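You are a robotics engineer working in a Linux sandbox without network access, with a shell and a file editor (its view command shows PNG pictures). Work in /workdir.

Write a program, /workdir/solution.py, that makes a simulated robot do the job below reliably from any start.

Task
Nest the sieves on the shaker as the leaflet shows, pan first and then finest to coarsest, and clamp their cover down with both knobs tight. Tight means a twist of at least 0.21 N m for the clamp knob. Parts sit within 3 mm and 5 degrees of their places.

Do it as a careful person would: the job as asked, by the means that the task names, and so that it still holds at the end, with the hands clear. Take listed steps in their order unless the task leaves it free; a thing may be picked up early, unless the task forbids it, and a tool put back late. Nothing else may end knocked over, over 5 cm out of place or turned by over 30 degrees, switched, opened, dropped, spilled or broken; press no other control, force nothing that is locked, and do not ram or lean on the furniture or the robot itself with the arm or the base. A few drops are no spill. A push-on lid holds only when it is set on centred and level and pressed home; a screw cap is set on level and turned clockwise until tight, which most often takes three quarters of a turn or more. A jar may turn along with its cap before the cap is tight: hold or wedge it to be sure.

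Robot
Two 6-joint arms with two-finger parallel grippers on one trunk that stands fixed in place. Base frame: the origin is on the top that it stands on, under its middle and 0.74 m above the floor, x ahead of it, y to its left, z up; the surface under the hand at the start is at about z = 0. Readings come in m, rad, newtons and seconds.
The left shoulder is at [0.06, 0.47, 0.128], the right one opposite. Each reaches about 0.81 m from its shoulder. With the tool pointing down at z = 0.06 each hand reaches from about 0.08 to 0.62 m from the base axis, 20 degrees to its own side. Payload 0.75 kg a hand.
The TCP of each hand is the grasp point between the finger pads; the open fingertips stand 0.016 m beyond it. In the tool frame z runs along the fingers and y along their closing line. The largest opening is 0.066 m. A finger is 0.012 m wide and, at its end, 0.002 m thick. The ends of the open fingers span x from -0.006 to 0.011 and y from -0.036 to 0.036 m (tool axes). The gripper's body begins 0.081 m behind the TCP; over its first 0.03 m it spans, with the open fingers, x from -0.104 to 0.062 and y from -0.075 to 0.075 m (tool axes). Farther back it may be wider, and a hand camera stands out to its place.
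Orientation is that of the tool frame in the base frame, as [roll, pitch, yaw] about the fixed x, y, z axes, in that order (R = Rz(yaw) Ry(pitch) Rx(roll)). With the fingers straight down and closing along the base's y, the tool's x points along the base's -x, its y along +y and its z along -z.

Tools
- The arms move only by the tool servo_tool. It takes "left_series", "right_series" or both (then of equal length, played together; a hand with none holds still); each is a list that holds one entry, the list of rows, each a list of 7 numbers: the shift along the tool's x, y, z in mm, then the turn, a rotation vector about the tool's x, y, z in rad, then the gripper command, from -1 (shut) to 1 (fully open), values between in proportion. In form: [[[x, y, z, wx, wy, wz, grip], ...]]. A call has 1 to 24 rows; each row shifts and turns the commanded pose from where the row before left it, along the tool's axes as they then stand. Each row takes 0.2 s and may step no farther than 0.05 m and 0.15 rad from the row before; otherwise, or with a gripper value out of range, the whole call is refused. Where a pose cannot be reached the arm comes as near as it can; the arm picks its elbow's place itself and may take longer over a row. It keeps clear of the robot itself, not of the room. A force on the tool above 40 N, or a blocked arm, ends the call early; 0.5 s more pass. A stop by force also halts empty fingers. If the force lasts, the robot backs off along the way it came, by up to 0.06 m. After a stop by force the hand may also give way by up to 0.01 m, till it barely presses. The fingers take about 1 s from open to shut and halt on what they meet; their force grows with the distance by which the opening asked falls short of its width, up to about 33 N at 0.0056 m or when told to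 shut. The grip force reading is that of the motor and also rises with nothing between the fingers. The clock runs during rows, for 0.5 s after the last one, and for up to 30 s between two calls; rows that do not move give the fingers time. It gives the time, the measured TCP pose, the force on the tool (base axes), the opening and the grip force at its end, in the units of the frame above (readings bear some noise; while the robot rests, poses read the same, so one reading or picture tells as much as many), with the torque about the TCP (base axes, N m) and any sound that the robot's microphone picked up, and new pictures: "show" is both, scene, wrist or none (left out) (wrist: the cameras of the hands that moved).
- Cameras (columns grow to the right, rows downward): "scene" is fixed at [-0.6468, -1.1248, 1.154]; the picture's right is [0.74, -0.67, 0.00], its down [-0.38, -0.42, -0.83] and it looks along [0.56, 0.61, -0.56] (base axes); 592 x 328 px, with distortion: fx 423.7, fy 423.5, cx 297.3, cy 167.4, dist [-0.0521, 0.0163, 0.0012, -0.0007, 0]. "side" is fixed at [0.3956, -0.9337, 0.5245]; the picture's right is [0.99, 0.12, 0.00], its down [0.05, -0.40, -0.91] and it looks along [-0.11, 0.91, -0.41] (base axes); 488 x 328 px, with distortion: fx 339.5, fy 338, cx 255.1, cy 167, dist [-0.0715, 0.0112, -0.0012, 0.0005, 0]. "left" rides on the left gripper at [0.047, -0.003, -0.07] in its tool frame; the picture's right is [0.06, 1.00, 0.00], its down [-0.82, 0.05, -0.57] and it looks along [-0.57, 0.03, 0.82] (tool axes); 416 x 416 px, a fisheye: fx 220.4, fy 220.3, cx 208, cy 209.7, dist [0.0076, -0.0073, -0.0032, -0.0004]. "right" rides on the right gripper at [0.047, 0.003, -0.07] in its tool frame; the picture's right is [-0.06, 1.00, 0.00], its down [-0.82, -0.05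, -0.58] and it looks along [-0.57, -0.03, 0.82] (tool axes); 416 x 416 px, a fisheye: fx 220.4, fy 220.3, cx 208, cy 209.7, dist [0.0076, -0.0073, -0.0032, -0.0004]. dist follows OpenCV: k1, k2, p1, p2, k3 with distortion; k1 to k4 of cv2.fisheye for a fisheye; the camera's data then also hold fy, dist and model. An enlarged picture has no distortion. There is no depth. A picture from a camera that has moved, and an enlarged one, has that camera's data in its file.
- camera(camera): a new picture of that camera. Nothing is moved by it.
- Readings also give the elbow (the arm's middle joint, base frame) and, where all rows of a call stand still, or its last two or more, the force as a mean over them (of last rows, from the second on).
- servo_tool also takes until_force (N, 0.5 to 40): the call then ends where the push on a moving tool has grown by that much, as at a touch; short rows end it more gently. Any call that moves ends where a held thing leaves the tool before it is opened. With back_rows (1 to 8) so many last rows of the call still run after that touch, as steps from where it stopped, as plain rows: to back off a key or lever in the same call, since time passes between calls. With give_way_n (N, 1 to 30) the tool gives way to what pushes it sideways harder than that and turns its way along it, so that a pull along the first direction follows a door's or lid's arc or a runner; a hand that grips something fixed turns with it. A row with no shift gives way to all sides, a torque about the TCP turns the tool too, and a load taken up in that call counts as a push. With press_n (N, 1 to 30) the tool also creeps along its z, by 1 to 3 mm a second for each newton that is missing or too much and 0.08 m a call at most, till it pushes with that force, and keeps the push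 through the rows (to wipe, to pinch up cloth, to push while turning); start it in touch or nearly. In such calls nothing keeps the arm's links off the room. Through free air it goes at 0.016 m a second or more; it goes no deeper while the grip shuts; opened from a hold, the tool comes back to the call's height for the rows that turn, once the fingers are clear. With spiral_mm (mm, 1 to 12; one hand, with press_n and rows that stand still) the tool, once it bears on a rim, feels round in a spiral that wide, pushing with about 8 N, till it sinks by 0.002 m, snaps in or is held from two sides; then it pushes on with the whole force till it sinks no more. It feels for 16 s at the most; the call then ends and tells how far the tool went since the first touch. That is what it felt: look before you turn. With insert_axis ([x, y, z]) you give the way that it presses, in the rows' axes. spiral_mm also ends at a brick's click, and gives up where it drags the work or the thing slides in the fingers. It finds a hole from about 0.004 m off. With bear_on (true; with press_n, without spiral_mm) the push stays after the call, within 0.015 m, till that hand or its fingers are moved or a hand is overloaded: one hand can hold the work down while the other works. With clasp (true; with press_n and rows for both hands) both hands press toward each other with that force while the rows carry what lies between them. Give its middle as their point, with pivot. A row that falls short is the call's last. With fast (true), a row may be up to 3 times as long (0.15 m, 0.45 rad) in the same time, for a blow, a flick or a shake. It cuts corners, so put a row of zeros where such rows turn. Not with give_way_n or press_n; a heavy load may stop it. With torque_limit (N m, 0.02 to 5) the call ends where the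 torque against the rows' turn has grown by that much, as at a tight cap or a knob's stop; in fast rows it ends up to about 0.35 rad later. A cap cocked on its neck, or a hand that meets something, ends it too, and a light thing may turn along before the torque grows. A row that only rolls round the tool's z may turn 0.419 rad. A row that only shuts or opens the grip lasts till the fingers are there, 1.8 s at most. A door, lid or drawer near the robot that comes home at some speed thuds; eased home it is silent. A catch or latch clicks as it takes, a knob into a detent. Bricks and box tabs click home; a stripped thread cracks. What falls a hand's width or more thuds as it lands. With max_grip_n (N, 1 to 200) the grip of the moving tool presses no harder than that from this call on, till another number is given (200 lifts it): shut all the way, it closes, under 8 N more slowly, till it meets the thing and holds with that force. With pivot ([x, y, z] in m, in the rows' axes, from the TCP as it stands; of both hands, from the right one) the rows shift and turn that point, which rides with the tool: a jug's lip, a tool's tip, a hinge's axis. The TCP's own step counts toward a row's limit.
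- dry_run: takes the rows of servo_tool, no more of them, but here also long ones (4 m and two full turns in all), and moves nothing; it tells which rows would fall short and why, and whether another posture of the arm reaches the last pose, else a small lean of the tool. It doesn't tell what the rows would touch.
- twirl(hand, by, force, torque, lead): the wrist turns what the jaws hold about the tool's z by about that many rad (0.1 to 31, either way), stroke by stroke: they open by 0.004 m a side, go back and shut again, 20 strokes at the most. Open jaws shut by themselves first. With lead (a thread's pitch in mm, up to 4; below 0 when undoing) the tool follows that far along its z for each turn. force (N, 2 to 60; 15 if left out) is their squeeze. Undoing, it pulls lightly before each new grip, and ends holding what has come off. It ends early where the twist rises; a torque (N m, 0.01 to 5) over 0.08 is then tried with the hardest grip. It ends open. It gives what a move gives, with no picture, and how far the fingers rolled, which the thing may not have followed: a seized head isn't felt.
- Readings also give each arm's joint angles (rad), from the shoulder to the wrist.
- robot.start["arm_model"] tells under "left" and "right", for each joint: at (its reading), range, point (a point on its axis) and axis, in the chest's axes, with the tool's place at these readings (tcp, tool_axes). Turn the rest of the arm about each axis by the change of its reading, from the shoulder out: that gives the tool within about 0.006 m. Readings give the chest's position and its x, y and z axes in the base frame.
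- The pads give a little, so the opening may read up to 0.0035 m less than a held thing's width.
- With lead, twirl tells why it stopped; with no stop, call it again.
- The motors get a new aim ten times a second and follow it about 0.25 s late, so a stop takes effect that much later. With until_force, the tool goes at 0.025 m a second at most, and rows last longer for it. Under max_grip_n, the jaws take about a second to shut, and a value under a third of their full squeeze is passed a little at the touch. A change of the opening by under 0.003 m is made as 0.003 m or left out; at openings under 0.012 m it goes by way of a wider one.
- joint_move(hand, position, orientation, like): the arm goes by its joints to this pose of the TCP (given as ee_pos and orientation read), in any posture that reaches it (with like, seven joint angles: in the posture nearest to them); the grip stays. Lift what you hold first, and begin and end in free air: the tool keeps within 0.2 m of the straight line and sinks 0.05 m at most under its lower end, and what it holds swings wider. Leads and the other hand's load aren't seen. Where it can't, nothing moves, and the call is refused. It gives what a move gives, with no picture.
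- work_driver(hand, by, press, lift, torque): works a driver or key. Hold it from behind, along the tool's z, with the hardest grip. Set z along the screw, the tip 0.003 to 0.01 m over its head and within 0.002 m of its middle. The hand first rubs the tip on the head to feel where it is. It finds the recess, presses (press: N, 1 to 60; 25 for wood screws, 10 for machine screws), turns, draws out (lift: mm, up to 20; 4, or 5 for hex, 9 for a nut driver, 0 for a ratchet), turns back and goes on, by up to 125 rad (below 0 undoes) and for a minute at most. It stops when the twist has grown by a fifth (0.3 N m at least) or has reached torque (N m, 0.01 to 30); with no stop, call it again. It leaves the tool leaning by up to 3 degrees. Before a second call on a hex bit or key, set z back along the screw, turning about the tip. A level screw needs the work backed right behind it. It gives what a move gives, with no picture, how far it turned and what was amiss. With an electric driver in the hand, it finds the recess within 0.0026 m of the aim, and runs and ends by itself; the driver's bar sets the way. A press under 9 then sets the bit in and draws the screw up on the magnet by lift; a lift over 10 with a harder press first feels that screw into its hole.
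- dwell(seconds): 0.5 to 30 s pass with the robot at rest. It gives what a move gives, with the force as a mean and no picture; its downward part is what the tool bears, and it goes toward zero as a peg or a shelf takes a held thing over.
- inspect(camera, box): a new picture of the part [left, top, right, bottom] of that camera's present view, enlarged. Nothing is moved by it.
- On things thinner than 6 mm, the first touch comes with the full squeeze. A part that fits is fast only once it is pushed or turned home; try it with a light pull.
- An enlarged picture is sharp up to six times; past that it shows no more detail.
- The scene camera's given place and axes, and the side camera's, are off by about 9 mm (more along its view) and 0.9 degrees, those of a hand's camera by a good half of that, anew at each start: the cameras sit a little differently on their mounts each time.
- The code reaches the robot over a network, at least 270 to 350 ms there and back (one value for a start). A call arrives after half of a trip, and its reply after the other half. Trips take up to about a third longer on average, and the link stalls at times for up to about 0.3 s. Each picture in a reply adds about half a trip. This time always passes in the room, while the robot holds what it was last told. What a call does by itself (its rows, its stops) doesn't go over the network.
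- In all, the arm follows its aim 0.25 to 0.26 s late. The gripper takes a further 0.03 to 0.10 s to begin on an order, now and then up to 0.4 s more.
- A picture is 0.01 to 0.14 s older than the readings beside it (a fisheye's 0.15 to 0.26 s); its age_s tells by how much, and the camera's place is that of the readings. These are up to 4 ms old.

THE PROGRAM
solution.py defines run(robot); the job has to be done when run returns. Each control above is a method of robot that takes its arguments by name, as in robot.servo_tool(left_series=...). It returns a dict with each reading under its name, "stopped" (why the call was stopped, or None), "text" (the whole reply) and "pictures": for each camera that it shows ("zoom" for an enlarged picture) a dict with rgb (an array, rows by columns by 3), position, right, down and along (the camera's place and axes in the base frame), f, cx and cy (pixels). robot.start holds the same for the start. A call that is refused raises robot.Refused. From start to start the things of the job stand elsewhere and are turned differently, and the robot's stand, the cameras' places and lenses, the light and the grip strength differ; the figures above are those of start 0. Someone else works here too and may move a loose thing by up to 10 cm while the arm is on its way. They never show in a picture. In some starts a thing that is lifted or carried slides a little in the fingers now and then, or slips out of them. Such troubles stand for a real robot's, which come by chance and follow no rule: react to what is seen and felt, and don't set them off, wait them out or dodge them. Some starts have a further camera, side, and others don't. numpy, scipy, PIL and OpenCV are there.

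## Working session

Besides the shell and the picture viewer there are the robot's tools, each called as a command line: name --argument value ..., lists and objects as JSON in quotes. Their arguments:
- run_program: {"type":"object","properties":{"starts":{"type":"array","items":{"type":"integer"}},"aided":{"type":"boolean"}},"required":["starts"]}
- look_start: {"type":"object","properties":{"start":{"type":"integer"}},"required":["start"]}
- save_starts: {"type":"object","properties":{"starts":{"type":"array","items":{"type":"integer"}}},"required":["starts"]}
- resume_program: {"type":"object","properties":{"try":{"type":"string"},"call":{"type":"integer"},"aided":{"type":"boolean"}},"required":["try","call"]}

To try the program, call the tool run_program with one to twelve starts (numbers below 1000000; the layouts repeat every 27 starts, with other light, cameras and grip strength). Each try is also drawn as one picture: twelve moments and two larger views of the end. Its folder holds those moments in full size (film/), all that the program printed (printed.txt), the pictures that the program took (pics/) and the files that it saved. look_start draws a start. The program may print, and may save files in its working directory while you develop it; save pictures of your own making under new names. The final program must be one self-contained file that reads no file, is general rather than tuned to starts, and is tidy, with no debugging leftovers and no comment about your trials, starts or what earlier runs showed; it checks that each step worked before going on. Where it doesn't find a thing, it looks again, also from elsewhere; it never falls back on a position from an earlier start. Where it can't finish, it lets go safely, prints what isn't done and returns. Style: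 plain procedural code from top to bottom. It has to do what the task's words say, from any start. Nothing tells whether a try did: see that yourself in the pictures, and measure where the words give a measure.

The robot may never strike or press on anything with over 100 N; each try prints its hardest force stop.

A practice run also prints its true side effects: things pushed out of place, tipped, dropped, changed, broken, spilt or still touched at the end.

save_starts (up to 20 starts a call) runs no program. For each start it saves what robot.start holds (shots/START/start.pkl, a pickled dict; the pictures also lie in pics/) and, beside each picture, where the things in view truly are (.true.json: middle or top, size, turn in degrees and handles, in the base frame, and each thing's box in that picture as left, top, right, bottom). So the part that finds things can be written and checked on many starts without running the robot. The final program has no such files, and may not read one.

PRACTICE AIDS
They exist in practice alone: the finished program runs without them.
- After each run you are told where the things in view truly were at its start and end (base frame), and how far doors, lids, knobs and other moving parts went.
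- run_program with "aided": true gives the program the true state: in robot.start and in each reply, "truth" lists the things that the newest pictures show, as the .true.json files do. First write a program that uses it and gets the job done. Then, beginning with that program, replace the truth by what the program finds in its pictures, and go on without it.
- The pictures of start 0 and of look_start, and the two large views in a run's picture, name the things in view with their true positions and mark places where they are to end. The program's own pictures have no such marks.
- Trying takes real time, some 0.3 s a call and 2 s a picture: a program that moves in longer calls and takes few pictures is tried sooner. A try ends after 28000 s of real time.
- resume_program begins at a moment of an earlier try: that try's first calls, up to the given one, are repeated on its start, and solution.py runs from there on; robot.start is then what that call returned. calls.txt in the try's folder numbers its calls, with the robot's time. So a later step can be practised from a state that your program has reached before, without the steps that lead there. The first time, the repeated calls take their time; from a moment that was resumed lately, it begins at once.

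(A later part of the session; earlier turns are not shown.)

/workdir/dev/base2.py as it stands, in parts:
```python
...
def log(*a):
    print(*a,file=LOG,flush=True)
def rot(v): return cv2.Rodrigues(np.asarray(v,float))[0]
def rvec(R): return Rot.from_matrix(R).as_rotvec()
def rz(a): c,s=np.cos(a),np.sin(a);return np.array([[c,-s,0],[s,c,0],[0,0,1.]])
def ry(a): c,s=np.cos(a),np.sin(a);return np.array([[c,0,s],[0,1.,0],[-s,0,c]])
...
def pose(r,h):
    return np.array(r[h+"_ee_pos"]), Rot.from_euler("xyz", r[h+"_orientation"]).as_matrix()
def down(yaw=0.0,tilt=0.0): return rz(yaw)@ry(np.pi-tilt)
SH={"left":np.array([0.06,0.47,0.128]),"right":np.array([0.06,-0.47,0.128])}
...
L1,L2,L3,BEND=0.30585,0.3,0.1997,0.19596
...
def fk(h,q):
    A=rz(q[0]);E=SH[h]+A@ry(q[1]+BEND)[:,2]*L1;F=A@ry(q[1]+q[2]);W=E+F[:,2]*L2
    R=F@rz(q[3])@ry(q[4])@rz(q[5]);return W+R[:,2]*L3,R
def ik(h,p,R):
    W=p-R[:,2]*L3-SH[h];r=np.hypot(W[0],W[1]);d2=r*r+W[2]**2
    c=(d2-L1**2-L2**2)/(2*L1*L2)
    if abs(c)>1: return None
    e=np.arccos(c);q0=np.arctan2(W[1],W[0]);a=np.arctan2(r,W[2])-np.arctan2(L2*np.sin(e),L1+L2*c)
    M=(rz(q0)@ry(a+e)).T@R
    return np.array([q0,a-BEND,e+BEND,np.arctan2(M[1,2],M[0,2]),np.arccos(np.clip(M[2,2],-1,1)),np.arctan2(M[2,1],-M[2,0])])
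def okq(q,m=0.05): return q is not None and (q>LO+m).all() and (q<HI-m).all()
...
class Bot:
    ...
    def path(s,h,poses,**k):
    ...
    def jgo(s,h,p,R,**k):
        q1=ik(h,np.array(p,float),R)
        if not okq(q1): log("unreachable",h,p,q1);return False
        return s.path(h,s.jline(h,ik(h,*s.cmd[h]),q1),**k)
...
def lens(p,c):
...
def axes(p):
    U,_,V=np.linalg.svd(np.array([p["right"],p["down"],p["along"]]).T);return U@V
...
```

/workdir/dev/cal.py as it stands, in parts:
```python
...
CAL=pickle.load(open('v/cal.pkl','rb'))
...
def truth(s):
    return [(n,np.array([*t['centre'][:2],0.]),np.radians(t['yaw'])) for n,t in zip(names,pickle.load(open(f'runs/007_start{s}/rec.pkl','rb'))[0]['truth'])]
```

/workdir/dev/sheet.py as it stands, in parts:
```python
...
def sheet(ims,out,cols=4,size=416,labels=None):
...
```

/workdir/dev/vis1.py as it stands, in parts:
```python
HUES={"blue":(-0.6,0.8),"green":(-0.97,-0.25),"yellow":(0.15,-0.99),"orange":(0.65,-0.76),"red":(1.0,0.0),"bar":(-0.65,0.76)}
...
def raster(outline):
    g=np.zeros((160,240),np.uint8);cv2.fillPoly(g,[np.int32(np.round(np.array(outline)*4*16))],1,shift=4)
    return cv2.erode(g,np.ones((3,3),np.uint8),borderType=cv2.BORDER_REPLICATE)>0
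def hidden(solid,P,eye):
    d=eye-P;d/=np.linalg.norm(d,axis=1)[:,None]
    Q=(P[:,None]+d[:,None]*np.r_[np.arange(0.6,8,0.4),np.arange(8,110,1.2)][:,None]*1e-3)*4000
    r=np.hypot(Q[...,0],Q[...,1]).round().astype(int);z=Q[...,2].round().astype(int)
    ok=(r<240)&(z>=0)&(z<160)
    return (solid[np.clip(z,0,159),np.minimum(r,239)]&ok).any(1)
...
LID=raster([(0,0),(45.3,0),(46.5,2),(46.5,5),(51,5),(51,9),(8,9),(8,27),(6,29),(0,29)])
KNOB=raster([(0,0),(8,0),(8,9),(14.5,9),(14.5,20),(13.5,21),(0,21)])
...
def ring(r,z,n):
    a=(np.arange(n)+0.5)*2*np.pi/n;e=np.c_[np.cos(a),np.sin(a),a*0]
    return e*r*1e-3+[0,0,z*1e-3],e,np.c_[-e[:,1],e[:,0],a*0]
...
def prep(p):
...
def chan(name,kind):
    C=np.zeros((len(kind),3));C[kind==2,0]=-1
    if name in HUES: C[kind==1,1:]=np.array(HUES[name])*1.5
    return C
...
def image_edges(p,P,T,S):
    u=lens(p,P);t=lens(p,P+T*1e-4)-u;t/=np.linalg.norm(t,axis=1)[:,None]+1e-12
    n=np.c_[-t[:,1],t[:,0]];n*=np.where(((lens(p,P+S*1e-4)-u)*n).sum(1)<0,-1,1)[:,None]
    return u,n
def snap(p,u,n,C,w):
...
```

```bash
cd /workdir; cat runs/010_start0/log.txt | tr -s ' ' | sed 's/\. /  /g; s/\.\]/]/g' | tr -s ' '
```

```text
[ 0.35 0.3936 1.2548 -0 0.8432 -0 ]
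arr [0 0 0] [-3.8 1 -2.6] [ 7 16 -4] [ 1 -5 7 5 14 3] [-11.2 0.3 -2.6]
zero [0 0 0] [-2.6 0.6 -3.3] [ 6 15 -2] [ 1 -1 5 5 12 2] [-11.1 0.9 -1.7]
zero [0 0 0] [-2.5 0.6 -3.1] [ 6 15 -2] [-1 0 3 5 12 2] [-10.5 0.5 -2.8]
zero [0 0 0] [-2.3 0.5 -3 ] [ 6 15 -3] [-1 0 3 5 12 2] [-11.4 0.2 -1.3]
z [0 0 2] [-1.6 0.4 -1.1] [ 5 11 -4] [-1 0 -2 5 12 2] [-10.6 0.4 -2.4]
z [0 0 4] [-1.7 0.5 -0.5] [ 5 13 -2] [-1 0 -5 5 17 2] [-12.1 0.8 -3.3]
z [0 0 6] [-1.3 0.5 1.5] [ 5 13 -2] [ -1 0 -14 5 24 2] [-10.7 0.1 -3.5]
z [0 0 8] [-1.4 0.4 2.4] [ 5 13 -2] [ -1 2 -18 5 30 2] [-8 0.4 -3.6]
z [ 0 0 10] [-1.4 0.4 3.7] [ 5 15 -2] [ -1 2 -23 5 35 2] [-9.6 0.6 -4.1]
z [ 0 0 12] [-1.3 0.5 5.6] [ 5 17 -2] [ -1 2 -30 5 44 2] [-10 -0.2 -3.2]
z [ 0 0 14] [-1.3 0.6 7.2] [ 5 17 -2] [ -1 2 -35 5 51 2] [-9.2 -0.1 -3.2]
z [ 0 0 16] [-0.7 0.5 9.8] [ 5 15 -2] [ -1 2 -44 5 56 2] [-9.6 0.3 -3.1]
z [ 0 0 18] [-0.5 0.4 12.3] [ 5 13 -2] [ -1 4 -52 5 63 2] [-8.9 0.5 -3.6]
z [ 0 0 20] [-0.7 0.2 13.5] [ 5 15 -2] [ -1 4 -58 5 70 2] [-9.5 -0.7 -4.5]
z [ 0 0 18] [-0.4 0.2 13.8] [ 6 13 -2] [ -1 4 -58 5 68 2] [-3.2 -1.2 -0.2]
z [ 0 0 16] [ 0.5 0.2 14.3] [ 6 8 -2] [ -1 4 -58 5 63 2] [ 0 -0.2 1.4]
z [ 0 0 14] [ 0.6 0.4 13.4] [ 5 6 -2] [ -1 4 -54 5 56 2] [ 3.6 -0.4 3.3]
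z [ 0 0 12] [ 1 0 12.2] [ 5 4 -2] [ -1 4 -49 5 51 2] [2.2 0 3.4]
z [ 0 0 10] [ 1.1 0.2 10.9] [ 5 4 -2] [ -1 4 -44 5 45 2] [ 3.3 -0.6 3.9]
z [0 0 8] [1 0.3 8.2] [ 5 4 -2] [ -1 4 -35 5 37 2] [ 2.6 -0.1 3.8]
z [0 0 6] [0.9 0.3 6.9] [ 6 3 -1] [ -1 4 -32 5 31 2] [ 2.6 -1.1 3.9]
z [0 0 4] [0.7 0.3 4.8] [ 6 3 -1] [ -1 2 -23 5 24 2] [ 2.2 -0.9 3.4]
z [0 0 2] [0.4 0.3 2.5] [ 5 4 -2] [ -1 2 -16 5 17 2] [3.9 0.5 3.1]
z [0 0 0] [0.3 0.2 1.1] [ 5 4 -2] [ -1 2 -11 3 12 2] [ 3.2 -0.3 3.4]
z [ 0 0 -2] [ 0.8 0.1 -0.2] [ 5 1 -2] [-1 2 -5 3 3 2] [1.7 0.1 4.2]
z [ 0 0 -4] [ 0.6 0.2 -2.5] [ 5 1 -2] [-1 2 2 3 -3 2] [2.5 0.7 4.6]
z [ 0 0 -6] [ 0.7 0.4 -4.3] [ 5 2 -2] [-1 6 3 3 -5 2] [-1.7 -0 2.5]
z [ 0 0 -8] [ 0.6 0.2 -6.9] [ 5 2 -4] [ -1 6 12 3 -14 2] [ 1.8 -0.6 3.6]
z [ 0 0 -10] [ 0.7 0.4 -7.6] [ 5 1 -3] [ -1 6 16 3 -19 2] [1.3 0.1 4.1]
z [ 0 0 -12] [ 0.9 0.2 -9.8] [ 5 -1 -3] [ -1 6 21 3 -28 2] [ 0.4 -0.3 3.2]
z [ 0 0 -10] [ 0.8 0.2 -10.1] [ 5 1 -3] [ -1 7 23 3 -28 2] [-1.9 0.5 1.3]
z [ 0 0 -8] [ -0.4 0.2 -11.3] [ 5 10 -2] [ -1 7 21 3 -19 2] [-8.7 0.4 -3 ]
z [ 0 0 -6] [ -1.1 0.4 -11.3] [ 6 15 -2] [ -1 7 19 3 -12 2] [-10.6 -0.2 -3 ]
z [ 0 0 -4] [-1.1 0.4 -9.9] [ 5 16 -2] [-1 7 14 3 -5 2] [-10 0.6 -5.1]
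z [ 0 0 -2] [-0.7 0.2 -8.1] [ 5 16 -2] [-1 9 5 3 3 2] [-8.6 -0.2 -3.7]
z [0 0 0] [-0.7 0.4 -6.7] [ 5 16 -2] [-1 9 2 3 7 2] [-7 -0.3 -3.7]
z [0 0 2] [-0.5 0.4 -5 ] [ 5 18 -2] [-1 9 -5 3 14 2] [-8.4 0.1 -4.2]
z [0 0 4] [-1.2 0.2 -5.3] [ 5 22 -2] [-1 9 -5 3 17 2] [-5.6 -0.1 -3.9]
r [ 1 -0 4] [-1 0.5 -3.4] [ 5 20 -2] [ -1 9 -11 3 21 2] [-7.9 0.2 -3.3]
r [ 2 -0 4] [ 0.4 0.4 -0.3] [ 5 15 -2] [ -1 9 -21 3 24 2] [-9.8 0.4 -3.2]
r [ 3 -0 4] [1.1 0.4 1.5] [ 6 11 -2] [ -1 9 -26 3 28 2] [-12.9 -0.5 -3.9]
r [ 4 -0 4] [1.5 0.5 1.4] [ 6 11 -2] [ -1 11 -28 3 28 2] [-12.3 -1.1 -3.3]
r [ 5 -0 4] [3 0.5 1.6] [ 5 9 -2] [ -1 16 -35 3 30 2] [-12.9 0.2 -3.7]
r [ 6 -0 4] [3.8 0.3 2.1] [ 5 9 -2] [ -1 20 -42 3 31 2] [-12.2 -0.4 -3.4]
r [ 7 -0 4] [4.9 0.6 2.1] [ 5 9 -2] [ -1 23 -49 3 35 2] [-12.8 -0.1 -2.2]
r [ 6 -0 4] [4.9 0.7 2.2] [ 5 9 -2] [ -1 23 -49 3 35 2] [-4.9 0.3 -0.5]
r [ 5 -0 4] [4.9 0.6 2.1] [ 5 9 -2] [ -1 23 -49 3 35 2] [-1.1 -1.7 1.5]
r [ 4 -0 4] [4.2 0.4 0.4] [ 5 11 -2] [ -1 23 -44 3 33 2] [6.9 0.2 4.1]
r [ 3 -0 4] [ 4.1 0.4 -1.4] [ 5 15 -1] [ -1 23 -39 3 30 2] [ 9.2 -1 2.9]
r [ 2 -0 4] [ 3.3 0.4 -2.5] [ 6 16 -2] [ -1 23 -35 3 30 2] [9.9 0.4 2.4]
r [ 1 -0 4] [ 2.7 0.4 -4 ] [ 4 20 -4] [ -1 21 -30 3 28 2] [11.4 -0.1 1.7]
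r [0 0 4] [ 2.2 0.5 -5.3] [ 4 22 -4] [ -1 21 -26 3 26 2] [12.7 1 2.5]
r [-1 0 4] [ 1.1 0.4 -8.3] [ 5 25 -3] [ -1 20 -16 3 21 2] [15 0.3 1.8]
r [-2 0 4] [ 0.9 0.4 -7.9] [ 5 25 -3] [ -1 20 -16 3 21 2] [13.1 -0.1 0.8]
r [-3 0 4] [-0.1 0.4 -7.7] [ 5 25 -3] [-1 16 -9 3 19 2] [15.1 -0.3 1.9]
r [-4 0 4] [-1.3 0.4 -7.9] [ 5 25 -3] [-1 13 -4 3 17 2] [15.4 0.1 1.6]
r [-5 0 4] [-2.9 0.4 -8 ] [ 5 27 -3] [-1 6 5 3 14 2] [14.7 0.4 1.1]
r [-4 0 4] [-3 0.4 -8 ] [ 5 27 -3] [-1 6 7 3 14 2] [7.9 0.3 1.2]
r [-3 0 4] [-3 0.4 -7.8] [ 5 25 -3] [-1 6 7 3 14 2] [ 1.6 -0.5 -1.5]
r [-2 0 4] [-2.5 0.5 -6.3] [ 5 23 -3] [-1 6 2 3 16 2] [-5.4 0.3 -4.2]
r [-1 0 4] [-2.2 0.2 -5.6] [ 4 22 -4] [ 1 6 0 3 16 2] [-6.2 0.1 -3.7]
r [0 0 4] [-1 0.5 -2.7] [ 5 16 -3] [ 1 6 -9 3 19 2] [-10.1 -0.3 -3.8]
r [ 1 -0 4] [-0.7 0.6 -1.2] [ 5 15 -3] [ 1 6 -12 3 23 2] [-9.4 -0.2 -3.5]
l [1 1 4] [-0.6 0.4 -1 ] [ 5 15 -3] [ 1 6 -12 3 23 2] [-5.9 -0.7 -1.3]
l [1 2 4] [-0.5 0.2 -0.9] [ 5 15 -5] [ 1 6 -14 2 23 5] [-9 -1.2 -3.5]
l [1 3 4] [-0.4 0.4 -0.8] [ 5 15 -5] [ 1 6 -14 0 23 7] [-6.5 -0.9 -1.9]
l [1 4 4] [-0.3 0.6 -0.7] [ 5 15 -5] [ 1 6 -14 0 23 7] [-7.2 -1.1 -2.5]
l [1 5 4] [-0.2 3.4 -0.7] [ 5 13 -5] [ 8 7 -14 -3 23 14] [-7.7 -1.3 -1.9]
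l [1 6 4] [-0 3.8 -0.6] [ 5 13 -5] [ 8 7 -16 -5 23 16] [-7.7 -1.6 -2.7]
l [1 5 4] [-0.2 4.1 -0.6] [ 5 13 -5] [ 8 7 -16 -5 23 16] [-5.6 -1 -1.6]
l [1 4 4] [-0.2 4.2 -0.5] [ 5 13 -5] [ 8 7 -16 -5 23 16] [-2.2 -0.1 -0.7]
l [1 3 4] [-0.1 4.4 -0.5] [ 6 13 -4] [ 8 7 -16 -5 23 16] [-5.2 0.9 -1.9]
l [1 2 4] [-0.2 4.6 -0.4] [ 6 13 -2] [ 8 7 -18 -3 23 14] [-7.4 0.2 -2 ]
l [1 1 4] [0.1 4.8 0 ] [ 6 13 0] [ 8 7 -18 -2 23 10] [-5.9 1 -2.8]
l [ 1 -0 4] [0.2 4.6 0.1] [ 6 13 0] [ 8 7 -18 0 24 9] [-8 1 -2.5]
l [ 1 -1 4] [0.2 2.8 0 ] [ 6 13 0] [ 4 7 -18 2 24 5] [-4.6 0.8 -0.3]
l [ 1 -2 4] [0.4 1.5 0.2] [ 6 13 0] [ 1 7 -19 5 24 0] [-10.4 0.5 -2.2]
l [ 1 -3 4] [0.5 1 0.3] [ 6 13 0] [ 1 7 -19 5 24 -2] [-8.2 0.3 -1.5]
l [ 1 -4 4] [ 0.5 -0.5 0.3] [ 6 13 0] [ -3 9 -19 9 24 -5] [-10.1 1.2 -3.8]
l [ 1 -3 4] [ 0.5 -0.7 0.3] [ 5 12 -0] [ -3 9 -19 9 24 -7] [-5.1 0.7 -1.3]
l [ 1 -2 4] [ 0.5 -0.7 0.4] [ 5 12 -0] [ -4 9 -21 9 24 -7] [-5.6 0.3 0.2]
l [ 1 -1 4] [ 0.6 -1 0.4] [ 4 11 1] [ -4 9 -21 9 24 -7] [-5.2 -0.8 -1.9]
l [ 1 -0 4] [ 0.6 -1.1 0.4] [ 4 11 -1] [ -4 9 -21 5 24 -3] [-7.3 -0.3 -3.1]
l [1 1 4] [ 0.7 -1.3 0.4] [ 5 11 -4] [ -3 9 -21 3 24 0] [-3.1 -0.1 -0.3]
dither [0 0 0] [-0.6 -1 -9.4] [ 1 18 1] [-3 11 7 3 2 -3] [ 5.7 -1.6 1 ]
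dither [0 0 0] [-1 0.6 -8.7] [ 1 22 3] [ 1 11 3 3 9 -3] [-5.6 0.5 -2.3]
dither [0 0 0] [ 0.3 3.7 -7.6] [ 4 20 4] [ 4 14 -7 3 14 0] [-8.2 0.1 -4 ]
dither [0 0 0] [ 0.8 1 -5.4] [ 0 11 -1] [ 3 11 -4 -2 5 2] [ 0.6 -0.6 -0.6]
```

```bash
cd /workdir; cat > dev/e11.py <<'E'
def run(robot):
    B=Bot(robot);fr=[];rng=np.random.default_rng(1)
    for h,sg in(("right",1),("left",-1)):
        p,R=B.cmd[h];log(h,p,B.r[h+"_orientation"]);p=np.array([0.3,-0.36*sg,0.3]);R=down(0,0.3)
        B.r=robot.joint_move(hand=h,position=p.tolist(),orientation=Rot.from_matrix(R).as_euler("xyz").tolist());B.cmd[h]=(p,R)
        log(B.r["text"][:300]);log("err",(ik(h,p,R)-ik(h,*pose(B.r,h)))*1e3)
        B.path(h,[B.cmd[h]]);log("err",(ik(h,p,R)-ik(h,*pose(B.r,h)))*1e3)
        for r,z,tilt,dy in((0.25,0.12,0.2,0),(0.35,0.12,0.5,0.6),(0.45,0.12,0.3,0),(0.45,0.2,0.6,-0.7),(0.52,0.13,0.6,0.3),(0.55,0.2,0.7,0),(0.5,0.25,0.7,0.8),(0.4,0.25,0.3,0))+(((0.62,0.12,0.6,0),(0.6,0.2,0.6,0)) if sg>0 else ()):
            az=0.2*sg if sg>0 else -0.0
            if sg<0: r=min(r,0.4)
            p=SH[h]+[r*np.cos(az),r*np.sin(az),0];p[2]=z;R=down(az+dy*sg,tilt);q0=ik(h,p,R)
            if not okq(q0): continue
            B.jgo(h,p,R);q=q0.copy()
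            for k in range(6):
                s=np.array([1,1,-1,1,1,1])*(-1)**k*(1 if k<4 else np.array([1,-1,1,1,1,-1]));n=(1,1,4,4,2,2)[k]
                q1=q0+s*0.03 if k!=4 else q+s*0.03
                B.path(h,[fk(h,q+(q1-q)*(i+1)/n) for i in range(n)]);fr.append((h,q1.copy(),q1-q,ik(h,*pose(B.r,h)),n));q=q1
        B.jgo(h,np.array([0.3,-0.47*sg,0.3]),down(0,0.3))
    pickle.dump(fr,open("fr.pkl","wb"))
E
cat dev/base2.py dev/e11.py > solution.py
```

```text
(no output)
```

run_program --starts '[0,1]' --aided true

```text
start 0: the program ran to its end; ended at 191 s after 132 calls; force stops 0; side effects: none; picture: runs/011_start0/film.png
truly, at the start (base frame, m): catch pan middle [0.436, -0.324, 0.015], turned 111.0 degrees; nesting sieve middle [0.24, 0.456, 0.015], turned 79.0 degrees; nesting sieve middle [0.224, -0.197, 0.015], turned 163.0 degrees; nesting sieve middle [0.428, 0.247, 0.015], turned -105.0 degrees; nesting sieve middle [0.233, -0.393, 0.015], turned 3.0 degrees; nesting sieve middle [0.201, 0.254, 0.015], turned -22.0 degrees; nest cover middle [0.467, 0.433, 0.015], turned -65.0 degrees; clamp bar middle [0.21, 0.064, 0.006], turned 113.0 degrees; clamp knob middle [0.635, -0.11, 0.011], turned -145.0 degrees; clamp knob middle [0.39, -0.17, 0.011], turned 71.0 degrees
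truly, at the end (base frame, m): catch pan middle [0.436, -0.324, 0.015], turned 111.0 degrees; nesting sieve middle [0.24, 0.456, 0.015], turned 79.0 degrees; nesting sieve middle [0.224, -0.197, 0.015], turned 163.0 degrees; nesting sieve middle [0.428, 0.247, 0.015], turned -105.0 degrees; nesting sieve middle [0.233, -0.393, 0.015], turned 3.0 degrees; nesting sieve middle [0.201, 0.254, 0.015], turned -22.0 degrees; nest cover middle [0.467, 0.433, 0.015], turned -65.0 degrees; clamp bar middle [0.21, 0.064, 0.006], turned 113.0 degrees; clamp knob middle [0.635, -0.11, 0.011], turned -145.0 degrees; clamp knob middle [0.39, -0.17, 0.011], turned 71.0 degrees; leaflet middle [0.679, 0.36, 0.133], turned -90.0 degrees

start 1: the program ran to its end; ended at 197 s after 132 calls; force stops 0; side effects: none; picture: runs/011_start1/film.png
truly, at the start (base frame, m): catch pan middle [0.538, -0.196, 0.015], turned 24.0 degrees; nesting sieve middle [0.226, 0.438, 0.015], turned -58.0 degrees; nesting sieve middle [0.36, -0.209, 0.015], turned -122.0 degrees; nesting sieve middle [0.465, 0.276, 0.015], turned -84.0 degrees; nesting sieve middle [0.131, -0.25, 0.015], turned -34.0 degrees; nesting sieve middle [0.238, 0.255, 0.015], turned 72.0 degrees; nest cover middle [0.456, 0.422, 0.015], turned -53.0 degrees; clamp bar middle [0.21, 0.041, 0.006], turned 101.0 degrees; clamp knob middle [0.557, -0.092, 0.011], turned 23.0 degrees; clamp knob middle [0.172, -0.121, 0.011], turned -124.0 degrees; leaflet middle [0.664, 0.349, 0.133], turned -91.0 degrees
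truly, at the end (base frame, m): catch pan middle [0.538, -0.196, 0.015], turned 24.0 degrees; nesting sieve middle [0.226, 0.438, 0.015], turned -58.0 degrees; nesting sieve middle [0.36, -0.209, 0.015], turned -122.0 degrees; nesting sieve middle [0.465, 0.276, 0.015], turned -84.0 degrees; nesting sieve middle [0.131, -0.25, 0.015], turned -34.0 degrees; nesting sieve middle [0.238, 0.255, 0.015], turned 72.0 degrees; nest cover middle [0.493, 0.475, 0.015], turned -55.0 degrees; clamp bar middle [0.21, 0.041, 0.006], turned 101.0 degrees; clamp knob middle [0.557, -0.092, 0.011], turned 23.0 degrees; clamp knob middle [0.172, -0.121, 0.011], turned -124.0 degrees; leaflet middle [0.664, 0.349, 0.133], turned -91.0 degrees
```

```bash
cd /workdir; cat runs/011_start0/log.txt | cut -c1-300 | head -30; python3 - <<'E'
import pickle,numpy as np
np.set_printoptions(precision=0,suppress=True,linewidth=220,formatter={'float':lambda x:'%4.0f'%x})
for s in (0,1):
  fr=pickle.load(open(f'runs/011_start{s}/fr.pkl','rb'))
  for i in range(0,len(fr),6):
    D=fr[i:i+4];E=np.array([d[1]-d[3] for d in D])*1e3;S=np.array([np.sign(d[2]) for d in D])
    print(s,D[0][0][0],D[0][1]*100,'bias',E.mean(0),'db fast',(E*S)[:2].mean(0),'slow',(E*S)[2:].mean(0))
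E
```

```text
right [ 0.3139 -0.2774  0.3253] [-3.129, -0.014, 3.141]
clock: 1.4
left_ee_pos: [0.2998, 0.4698, 0.3244]
left_orientation: [3.14, -0.017, -3.14]
left_force: [-1.4, 0.2, -1.0]
left_wrist_torque: [-0.05, -0.08, 0.02]
left_gripper_width: 0.066
left_grasp_force: 0.1
left_joint angles: [0.002, -0.333, 0.0, 1.588, -0.002, 1.904, 0.003]
left_elbow: [0.0182, 0.4
err [ -2.6028 -13.0975   0.3088  -6.2452  -5.7008  -2.6853]
err [ -3.3885 -13.1505  -1.0226  -4.3321  -5.4636  -3.6929]
left [0.3001 0.4698 0.3243] [3.138, -0.019, -3.139]
clock: 106.7
left_ee_pos: [0.3011, 0.3604, 0.2953]
left_orientation: [3.136, 0.279, 3.138]
left_force: [6.2, -1.7, 4.5]
left_wrist_torque: [-0.01, 0.12, -0.12]
left_gripper_width: 0.066
left_grasp_force: 0.1
left_joint angles: [0.536, -0.45, 0.0, 1.808, -0.145, 1.545, 0.518]
left_elbow: [-0.006, 0.5
err [-10.2272 -12.3556  -2.9383   9.023   -3.8405 -11.2818]
err [-10.3578 -11.0321  -4.9725   8.0578  -1.3827 -11.2662]
0 r [  23  -39  234    3  102    3] bias [  -3   -4   -9   -1   -5   -1] db fast [   4    7   11    7    7    5] slow [   6    8   11    1    6    3]
0 r [   3  -13  218   53   82 -107] bias [  -0  -12  -10    2    2    2] db fast [   6   10   11    1    5   10] slow [   5    8    8    5    5    1]
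0 r [  23   20  172    3   95    3] bias [  -1  -15  -13    2    0   -2] db fast [   3   13   13    3    6    6] slow [   4   12   11    5    5    3]
0 r [  43    9  168  -51  107  113] bias [   1  -14  -11   -4   -1   -2] db fast [   0   10    9    8    3    1] slow [   6   10    8    4    4    6]
0 r [  15   29  165   38   70  -57] bias [   2  -21   -7   -2   -3    4] db fast [   3   14   12    2    6   10] slow [   5   13   12    2    6    7]
0 r [  23   26  149    3   72    3] bias [  -3  -17  -14    4   -2   -7] db fast [   0   11    7    6    3    3] slow [   4   12    7    6    0    2]
0 r [   1   24  135   66  124 -112] bias [   0  -20   -4    6   -5   -2] db fast [   1   12   10    5    5    3] slow [   5   11    8    3    2    4]
0 r [  23   -3  157    3  133    3] bias [   1  -16   -5    0   -7    3] db fast [   3    9    9    4    5    4] slow [   6    9    7    3    2    6]
0 r [  23   61  117    3   79    3] bias [  -1  -26  -11    0   -0    1] db fast [   2   12    6   -0    1   10] slow [   1   13    6    9    1   -3]
0 r [  23   49  109    3   98    3] bias [   1  -22   -8    0   -7    2] db fast [  -1   14   11    6    6    5] slow [   5   12    6    4    2    1]
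0 l [   3  -39  234    3  102    3] bias [  -3   -9   -7   -1   -2   -3] db fast [   1    3    6    6    1    1] slow [   5    6    8    6    2    4]
0 l [  23  -13  218  -47   82  113] bias [  -2  -13   -9   -1   -2   -6] db fast [   7   10   10    2    3   10] slow [   9    9   11   -1    6    9]
0 l [   3    5  192    3   90    3] bias [  -3  -11  -11    2   -3   -6] db fast [   5    8    9    5    3    6] slow [   5   11    8    2    0    7]
0 l [ -20   -7  187   59  106 -111] bias [   1  -10  -15    2   -0    5] db fast [   2    7    7    5    4    5] slow [   8    9    6    3   -2    6]
0 l [  14   -8  212  -40   61   74] bias [  -3  -13   -8   -0   -3   -4] db fast [   5    9    9   -0    1    9] slow [   5    8    9    4    4   -0]
0 l [   3  -22  207    3   63    3] bias [  -2   -7  -18    2    2   -5] db fast [   4    6    7    8    4    1] slow [   5    7    9    5    5    1]
0 l [  32   -8  175  -63  122  129] bias [   0  -10  -13   -6   -1    0] db fast [   6   12   13    4    7    8] slow [   5    7    8    4    1    6]
0 l [   3   -3  157    3  133    3] bias [  -1   -9  -16    1    2   -2] db fast [   4    8    7    3    4    8] slow [   6   11   12    0    7    6]
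1 r [  23  -39  234    3  102    3] bias [  -0   -2  -14   -1   -2   -1] db fast [   3    6   13    5    9    1] slow [   2    5   10    6    3   -1]
1 r [   3  -13  218   53   82 -107] bias [  -3  -13   -8    5   -0   -6] db fast [   0   13   14    5    4    2] slow [   5    7    7    5    0    5]
1 r [  23   20  172    3   95    3] bias [  -3  -18   -8    2   -2   -4] db fast [  -1   13   17    8   10    1] slow [   2   10    8    4    2    1]
1 r [  43    9  168  -51  107  113] bias [  -1  -17   -6   -6   -7    2] db fast [   5   11   11    5    8    9] slow [   4   11   10    5    3    7]
1 r [  15   29  165   38   70  -57] bias [   2  -22   -2    3  -12    1] db fast [   3   11   11    1    2   12] slow [   1   12    9    6    1    1]
1 r [  23   26  149    3   72    3] bias [  -2  -23   -1    2  -10   -3] db fast [   3   14   19    1   12    7] slow [   4   13    8    5    1    1]
1 r [   1   24  135   66  124 -112] bias [   1  -21   -8    5   -4    1] db fast [   3   16   18    5    5    8] slow [   4   11    9    4    3    6]
1 r [  23   -3  157    3  133    3] bias [  -2  -13   -9   -1   -6   -1] db fast [   3   10   10    3    5    3] slow [   5   10   10    1    5    5]
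1 r [  23   61  117    3   79    3] bias [   1  -25   -8   -2   -4    3] db fast [  -0   12    5   -0    1    6] slow [   1   14   13    7    6   -0]
1 r [  23   49  109    3   98    3] bias [   3  -26   -2   -1   -6    3] db fast [   1   16   14    2    7    4] slow [   2   14   11    6    5    0]
1 l [   3  -39  234    3  102    3] bias [  -9   -5   -7    0   -8  -11] db fast [   1    4   10    4    8    1] slow [   3    2    5    5   -1    2]
1 l [  23  -13  218  -47   82  113] bias [   2  -15   -6   -4   -1    3] db fast [   5   12   11    5    4    5] slow [   7    8    9    6    3    5]
1 l [   3    5  192    3   90    3] bias [  -2  -13  -12    4   -1   -6] db fast [   0   11   12    7    6    1] slow [   7    7    6    3    5    8]
1 l [ -20   -7  187   59  106 -111] bias [  -1  -13  -14    2    4    1] db fast [   2   11    9    3    3    4] slow [   4   11   12    1    7    6]
1 l [  14   -8  212  -40   61   74] bias [  -1  -10  -12   -2   -3   -2] db fast [   6    9    8    1    5   12] slow [   6    6    5    1    1    8]
1 l [   3  -22  207    3   63    3] bias [  -8   -8  -14   10   -5  -14] db fast [   6    7    8   -0    5   12] slow [   6   11   14   -1    8   11]
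1 l [  32   -8  175  -63  122  129] bias [  -8  -11  -11   -2   -7  -10] db fast [   5   10   13    5    6    7] slow [   4    9   10    5    4    8]
1 l [   3   -3  157    3  133    3] bias [   1  -12  -13   -2    1    2] db fast [   3   13   14    5    5    5] slow [   5   10   11    4    6    4]
```

```bash
cd /workdir; python3 - <<'E'
exec(open('dev/cal.py').read())
rec=pickle.load(open('runs/009_start0/rec.pkl','rb'))
I=[i for i,p in enumerate(rec) if p['tag']!='s'];print(len(rec),len(I))
sheet([rec[i]['rgb'] for i in I],'v/a.png',8,208,[f"{i} {rec[i]['tag']}" for i in I])
print([round(float(np.linalg.norm(rec[i]['position']-rec[i-1]['position'])*1e3),2) for i in I])
print(open('runs/009_start0/log.txt').read())
E
```

```text
80 48
[0.1, 0.1, 0.0, 0.1, 0.1, 0.1, 0.1, 0.1, 0.0, 0.1, 0.1, 0.1, 0.1, 0.0, 0.14, 0.1, 0.0, 0.0, 0.1, 0.1, 0.17, 0.14, 0.1, 0.1, 0.14, 0.1, 0.0, 0.0, 0.1, 0.1, 0.1, 0.1, 0.1, 0.0, 0.0, 0.1, 0.1, 0.1, 0.1, 0.1, 0.0, 0.0, 0.14, 0.1, 0.14, 0.1, 0.14, 0.0]
```

View /workdir/v/a.png

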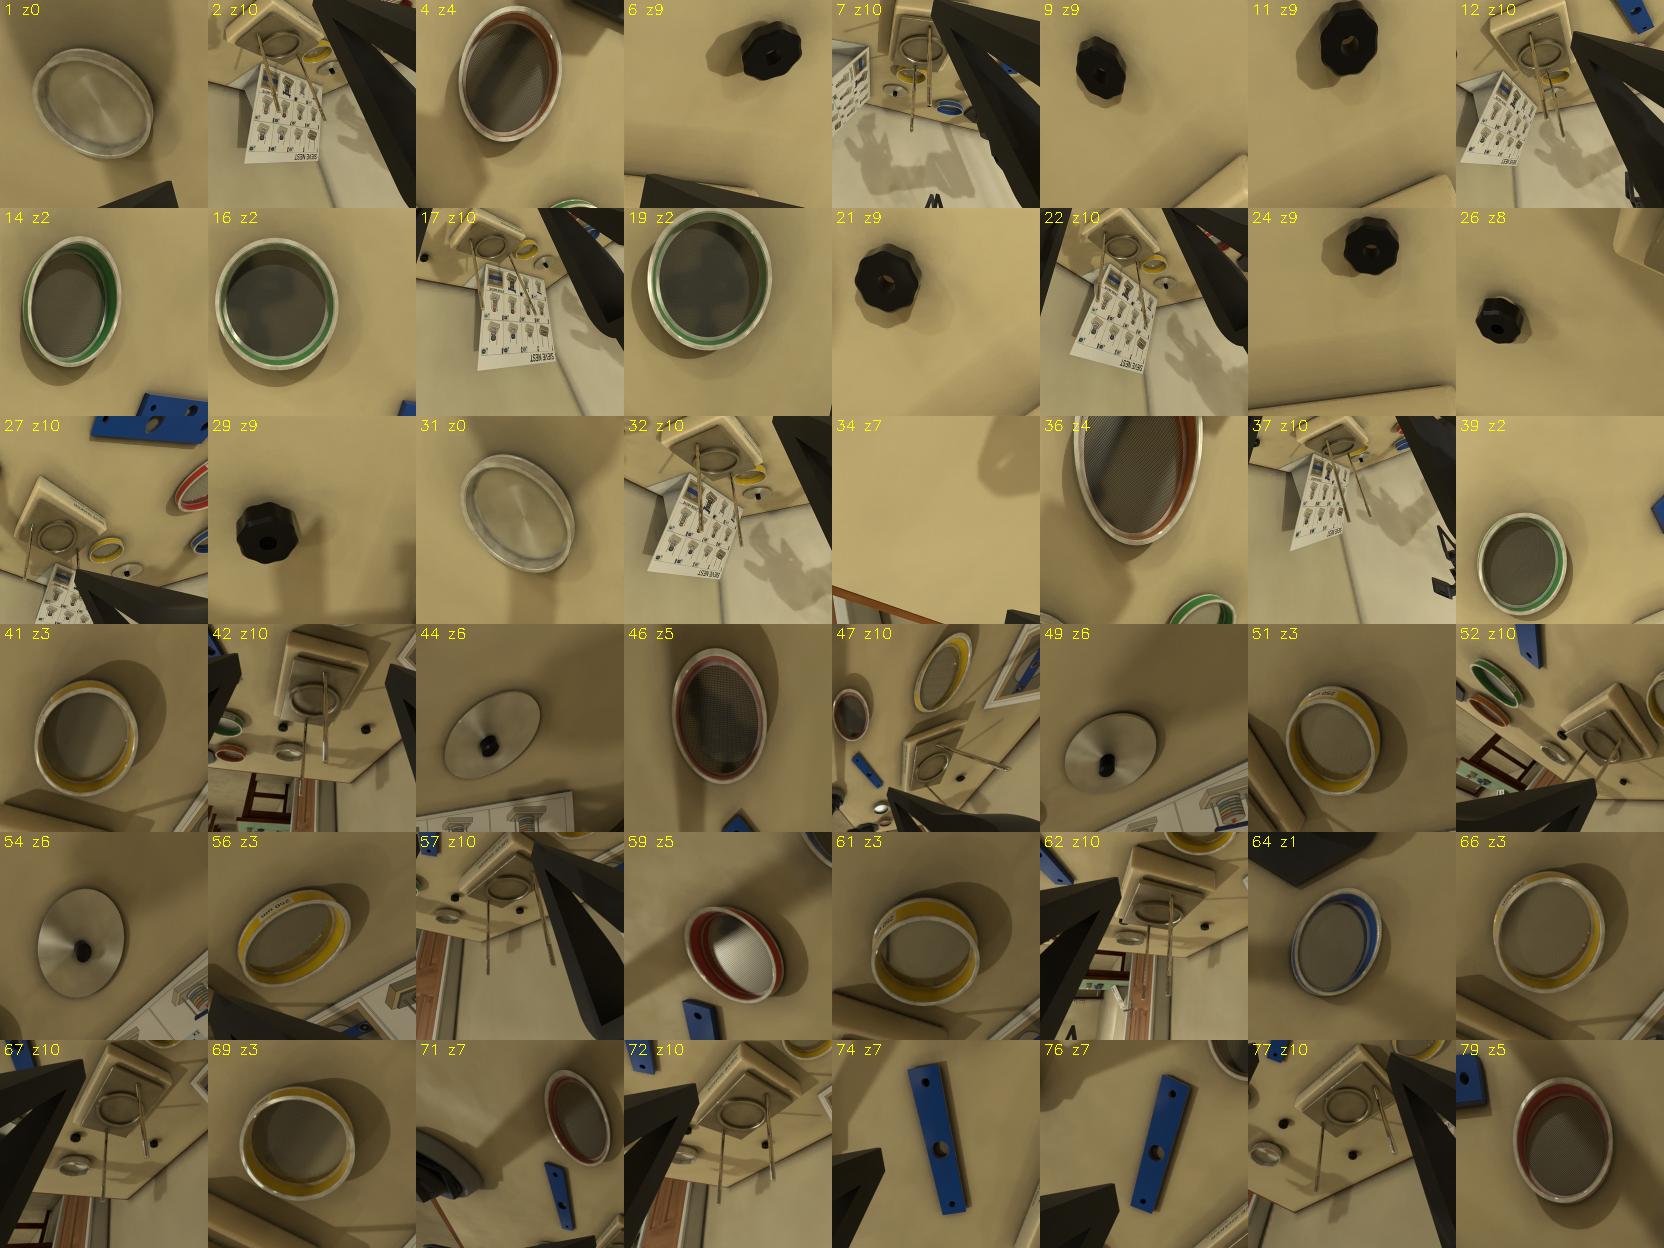

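```bash
cd /workdir; cat > dev/ba.py <<'E'
exec(open('dev/cal.py').read())
# edge tables: r, z, kind, toward, rule
ANY,COL,DARK=0,1,2
SHAPE={
"sieve":[[51,30,ANY,(1,0),lambda f,u:f<0.03],[47.3,28.3,COL,(0,-1),lambda f,u:f<-0.05],[47.6,29,ANY,(1,0),lambda f,u:f>0.1],
  [51,28,COL,(0,-1),lambda f,u:(f>0.2)&(u>f)],[50,27,COL,(0,-1),lambda f,u:(f>0.2)&(u<=f)],[50,11,COL,(0,1),lambda f,u:f>0.2],[47.3,11,COL,(0,1),lambda f,u:f<-0.15],[51,8,ANY,(1,0),lambda f,u:f>0.2]],
"pan":[[51,30,ANY,(1,0),lambda f,u:f<0.03],[47.6,29,ANY,(1,0),lambda f,u:f>0.1],[48.5,30,ANY,(1,0),lambda f,u:f<-0.1],[51,8,ANY,(1,0),lambda f,u:f>0.1]],
"cover":[[51,9,ANY,(1,0),lambda f,u:f<0.0],[51,5,ANY,(1,0),lambda f,u:f>0.05],[8,9,DARK,(-1,0),lambda f,u:f>0.1],[8,27,DARK,(-1,0),lambda f,u:f<-0.05]],
"knob":[[14.5,9,DARK,(-1,0),lambda f,u:f>0.05],[14.5,20,DARK,(-1,0),lambda f,u:f<-0.05]],
"shaker":[[53,73,ANY,(1,0),lambda f,u:f<0.0],[47.5,73,ANY,(1,0),lambda f,u:f>0.1],[47.5,73,ANY,(1,0),lambda f,u:f<-0.1],[53,73,ANY,(1,0),lambda f,u:f>0.1],[53,65,ANY,(1,0),lambda f,u:f>0.3],
   [65,65],[65,59],[95,65],[95,59],[80,0],[4,238]],
"bar":[[96,12],[96,0],[18,12],[18,0],[80,0],[5,12],[11,12]]}
SOLID={"sieve":raster([(0,0),(45.3,0),(46.5,2),(46.5,8),(51,8),(51,10),(50,11),(50,27),(51,28),(51,30),(48.5,30),(47.3,28.3),(47.3,9),(0,9)]),"cover":LID,"knob":KNOB,"shaker":None};SOLID["pan"]=SOLID["sieve"]
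def fam(n): return "sieve" if n in HUES and n!="bar" else n
Z=np.array([0,0,1.])
def edges(name,eye,n):
    out=[];k=fam(name);tb=SHAPE[k]
    def put(P,T,S,kind,E,i,keep=None):
        m=len(P);a=[np.broadcast_to(v,(m,3)) for v in(P,T,S,E)]+[np.full(m,kind),np.full(m,i)]
        out.append([v if keep is None else v[keep] for v in a])
    for i,row in enumerate(tb):
        if len(row)<5: continue
        r,z,kind,tw,rule=row;P,e,T=ring(r,z,n if r>20 else n//2);v=eye-P;v/=np.linalg.norm(v,axis=1)[:,None]
        keep=rule((v*e).sum(1),v[:,2])
        if SOLID[k] is not None: keep&=~hidden(SOLID[k],P,eye)
        put(P,T,e*tw[0]+Z*tw[1],kind,e,i,keep)
    if k in("bar","shaker"):
        b=0 if k=="bar" else 5
        for ax in(0,1):
            for sg in(1,-1):
                N=np.eye(3)[ax]*sg;T=np.cross(Z,N);L=tb[b+2-2*ax][0]*1e-3;m=max(4,int(n*L*4))
                near=eye@N>tb[b+2*ax][0]*1e-3
                for i in ([b+2*ax+near] if k=="bar" or not near else [b+2*ax+1]):
                    put(N*tb[i][0]*1e-3+Z*tb[i][1]*1e-3+np.outer((np.arange(m)+0.5)/m*2-1,T)*L*0.93,T,-N,COL if k=="bar" else ANY,N,i)
    if k=="bar":
        for sg,i in((1,5),(-1,5),(0,6)):
            P,e,T=ring(*tb[i],n//3);P=P+[sg*tb[4][0]*1e-3,0,0];keep=((eye-P)*e).sum(1)>0
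            put(P,T,e,ANY,e,i,keep)
            if sg: put(P,T,e,ANY,np.array([sg,0,0.]),4,keep)
    if k=="shaker":
        for sg in(1,-1):
            c=np.array([0,sg*tb[9][0]*1e-3,0]);v=(eye-c)*[1,1,0];v/=np.linalg.norm(v);s=np.cross(Z,v);zs=np.linspace(0.075,0.23,n//3)
            for side in(1,-1): put(c+s*side*tb[10][0]*1e-3+np.outer(zs,Z),Z,s*side,ANY,np.array([0,sg,0.]),9)
            a=np.linspace(-0.7,0.7,4);e=(np.outer(np.cos(a),v)*(-1 if eye[2]>0.238 else 1)+np.outer(np.sin(a),s))
            put(c+e*0.0035+Z*tb[10][1]*1e-3,np.cross(Z,e),Z,ANY,Z*0,10)
    return [np.concatenate(a) for a in zip(*out)]
def grav(q):
    a=q[1]+BEND;b=q[1]+q[2];F=ry(b);R=F@rz(q[3])@ry(q[4]);t=np.cross(R[:,2],[0,0,-1.])
    return np.sin(a),np.sin(b),t[1],t@F[:,2],t@(F@rz(q[3]))[:,1]
NP=30
def camera(p,x):
    q=p['q'];sa,sb,t1,t3,t4=grav(q)
    dq=x[:6]+[0,x[12]*sa+x[13]*(sb-0.9)+x[14]*t1,x[15]*(sb-0.9)+x[16]*t1,x[17]*t3,x[18]*t4,0]+x[19:25]*(q-[0.6*np.sign(-SH[p['hand']][1]),0,1.8,0,1.2,0])
    dq[:5]+=x[25:30]*p['dir'][:5]
    t,R=fk(p['hand'],q+dq);return t+R@(p['Mt']+x[6:9]),R@rot(x[9:12])@p['MR']
def load(run,s,idx=None):
    rec=pickle.load(open(f'runs/{run}_start{s}/rec.pkl','rb'));prev=None;d=np.zeros(6)
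    if idx: rec=[rec[i] for i in idx]
    for p in rec:
        h=p['hand'];_,p['Mt'],p['MR']=CAL[s,h];Rt=axes(p)@p['MR'].T;p['q']=ik(h,p['position']-Rt@p['Mt'],Rt);prep(p)
        if prev is not None and np.abs(p['q']-prev).max()>0.02: d=np.sign(p['q']-prev)
        p['dir']=d;prev=p['q']
        if p.get('model')!='fisheye':
            m=p['rgb'].max(2).astype(float);dark=cv2.morphologyEx(((m<np.median(m)*0.45)&(m-p['rgb'].min(2)<8+0.25*m)).astype(np.uint8),cv2.MORPH_OPEN,np.ones((9,9),np.uint8))
            n,lab=cv2.connectedComponents(dark);b=np.isin(lab,[l for l in np.unique(np.r_[lab[-1],lab[:,0],lab[:,-1]]) if l]).astype(np.uint8)
            p['bad']=np.maximum(p['bad'],cv2.dilate(b,np.ones((9,9),np.uint8)))
    return rec
def measure(p,t,R,o,w,n=60):
    c=R.T@(o['p']+Z*0.02-t)
    if np.linalg.norm(c)>0.6 or c[2]<0: return None
    u=lens(p,c);m=p['f']*0.12/np.linalg.norm(c)
    if (u<-m).any() or (u>416+m).any(): return None
    P,T,S,E,kind,I=edges(o['name'],o['R'].T@(t-o['p']),n);P=P@o['R'].T+o['p'];M=o['R'].T@R;X=(P-t)@R
    u,nn=image_edges(p,X,T@M,S@M);d,wt=snap(p,u,nn,chan(o['name'],kind),w)
    g=np.stack([((lens(p,X+e*1e-5)-u)*nn).sum(1)/1e-5 for e in np.eye(3)],1)@R.T
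    return dict(P=P,u=u,n=nn,d=d,wt=wt*(X[:,2]>0.01),g=g,E=E@o['R'].T,I=I)
KEYS=[(k,i) for k in SHAPE for i in range(len(SHAPE[k]))]
def adjust(rec,objs,X,ws,sig,shape=0,zoom=True):
    no=len(objs);N=2*NP+3*no+2*len(KEYS)
    for w in ws:
        H=np.zeros((N,N));b=np.zeros(N);L=[]
        for p in rec:
            fish=p.get('model')=='fisheye'
            if not fish and not zoom: continue
            a=NP*(p['hand']=='left');x=X[p['hand']];t,R=camera(p,x);A=[]
            for e in np.eye(NP): t1,R1=camera(p,x+e*1e-6);A.append(np.r_[t1-t,rvec(R1@R.T)]/1e-6)
            A=np.array(A).T;ww=w if fish else max(w*p['f']/220*0.7,1.2);Lp=[]
            for k,o in enumerate(objs):
                m=measure(p,t,R,o,ww)
                if m is None: continue
                J6=-np.c_[m['g'],np.cross(m['P']-t,m['g'])];J=np.zeros((len(J6),N));J[:,a:a+NP]=J6@A
                j=2*NP+3*k;J[:,j:j+2]=m['g'][:,:2]
                if o['name'] in('bar','shaker'): J[:,j+2]=np.cross(m['P']-o['p'],m['g'])[:,2]
                j=2*NP+3*no+2*(KEYS.index((fam(o['name']),0))+m['I']);r=np.arange(len(J));J[r,j]=(m['g']*m['E']).sum(1);J[r,j+1]=m['g'][:,2]
                W=m['wt']/(1+(m['d']/ww)**2)**2*(0.3 if fish else 0.3*min(1,(600/p['f'])));H+=J.T@(J*W[:,None]);b+=J.T@(W*m['d']);m.update(W=W,J6=J6,o=o,p=p);Lp.append(m)
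            L.append((p,Lp))
        S=np.r_[sig,sig,[0.02,0.02,0.2]*no,[max(shape,1e-8)]*(2*len(KEYS))]
        S[2*NP+3*no:2*NP+3*no+2]=1e-8
        b[:2*NP]-=np.r_[X['right'],X['left']]/S[:2*NP]**2
        dx=np.linalg.solve(H+np.diag(1/S**2),b);X['right']=X['right']+dx[:NP];X['left']=X['left']+dx[NP:2*NP]
        for k,o in enumerate(objs): j=2*NP+3*k;o['p']=o['p']+[dx[j],dx[j+1],0];o['R']=rz(dx[j+2])@o['R']
        for j,(k,i) in enumerate(KEYS): SHAPE[k][i][0]+=dx[2*NP+3*no+2*j]*1e3;SHAPE[k][i][1]+=dx[2*NP+3*no+2*j+1]*1e3
    return L
def report(L,X,objs,tr=None):
    e=[]
    for p,Lp in L:
        if not Lp or p.get('model')!='fisheye': continue
        J,W,d=[np.concatenate([m[k] for m in Lp]) for k in('J6','W','d')]
        dx=np.linalg.solve(J.T@(J*W[:,None])+np.diag([1e4]*3+[1e3]*3),J.T@(W*d));e.append(np.sqrt((W*(J@dx)**2).sum()/W.sum()))
    print('pose px',np.round(np.mean(e),3),np.round(np.max(e),2))
    for h,x in X.items(): print(h,'off',np.degrees(x[:6]).round(2),'mount',(x[6:9]*1000).round(1),np.degrees(x[9:12]).round(2),'grav',np.degrees(x[12:19]).round(2),'gain',x[19:25].round(3),'back',np.degrees(x[25:]).round(2))
    if tr: print('obj err',[tuple(((o['p']-t[1])[:2]*1e3).round(1).tolist()) for o,t in zip(objs,tr)],objs[-1]['p'],np.degrees(rvec(objs[-1]['R'])[2]))
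def show(L,idx,out='v/a.png',cols=3,size=554):
    ims=[]
    for i in idx:
        p,Lp=L[i];im=cv2.resize(p['rgb'],None,fx=2,fy=2,interpolation=cv2.INTER_CUBIC).copy()
        for m in Lp:
            for u,wt in zip(m['u'],m['W']/max(1e-9,m['W'].max())): cv2.circle(im,tuple(np.int32(np.clip((u*2+0.5)*16,-1e6,1e6))),20,(0,255,255) if wt>0.25 else (255,0,255),-1,cv2.LINE_AA,4)
        ims.append(im)
    sheet(ims,out,cols,size,idx)
SIG0=np.r_[[.05]*6,[.005]*3,[.008]*3,[1e-7]*18]
E
cat > dev/t14.py <<'E'
exec(open('dev/ba.py').read())
rec=load('009',0);tr=truth(0);objs=[dict(name=n,p=c.copy(),R=rz(y)) for n,c,y in tr]
X={h:np.r_[CAL[0,h][0],np.zeros(18)] for h in('right','left')}
sig=SIG0.copy();sig[12:19]=0.02
L=adjust(rec,objs,X,(6,5,4,3,3,2,2,1.5,1.5,1,1),sig,zoom=False);report(L,X,objs,tr)
objs.append(dict(name='shaker',p=np.array([0.442,0.04,0]),R=rz(0.0)))
pickle.dump((X,objs),open('v/x0.pkl','wb'))
L=adjust(rec,objs,dict(X),(1,),sig);show(L,[2,7,12,42,62,77,16,74,54])
E
time python3 dev/t14.py
```

```text
pose px nan nan
right off [-0.86 -0.21 -0.33  3.43 -3.78  1.75] mount [ 0.1 -4.6  3. ] [-0.05 -0.35  0.08] grav [-0.03  0.11 -0.34  0.09  0.26 -0.   -0.05] gain [ 0.  0. -0.  0.  0. -0.] back [ 0.  0. -0. -0. -0.]
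left off [ 0.39  0.15 -0.25  1.2  -1.72  0.28] mount [-3.   4.4  1.9] [ 0.31 -0.21 -0.02] grav [-0.18  0.55 -0.39  0.08  0.2   0.03  0.01] gain [ 0. -0.  0. -0.  0.  0.] back [ 0. -0. -0.  0.  0.]
obj err [(15.6, 3.5), (6.2, 2.0), (13.2, 1.6), (10.5, 4.1), (14.7, 0.7), (9.1, 0.9), (7.1, 5.1), (11.0, 0.2), (15.0, 5.2), (13.4, 2.3)] [ 0.4034 -0.1677  0.    ] 70.99999999999999<string>:109: RuntimeWarning: invalid value encountered in scalar divide

real	0m14.732s
user	0m24.484s
sys	0m0.504s
```

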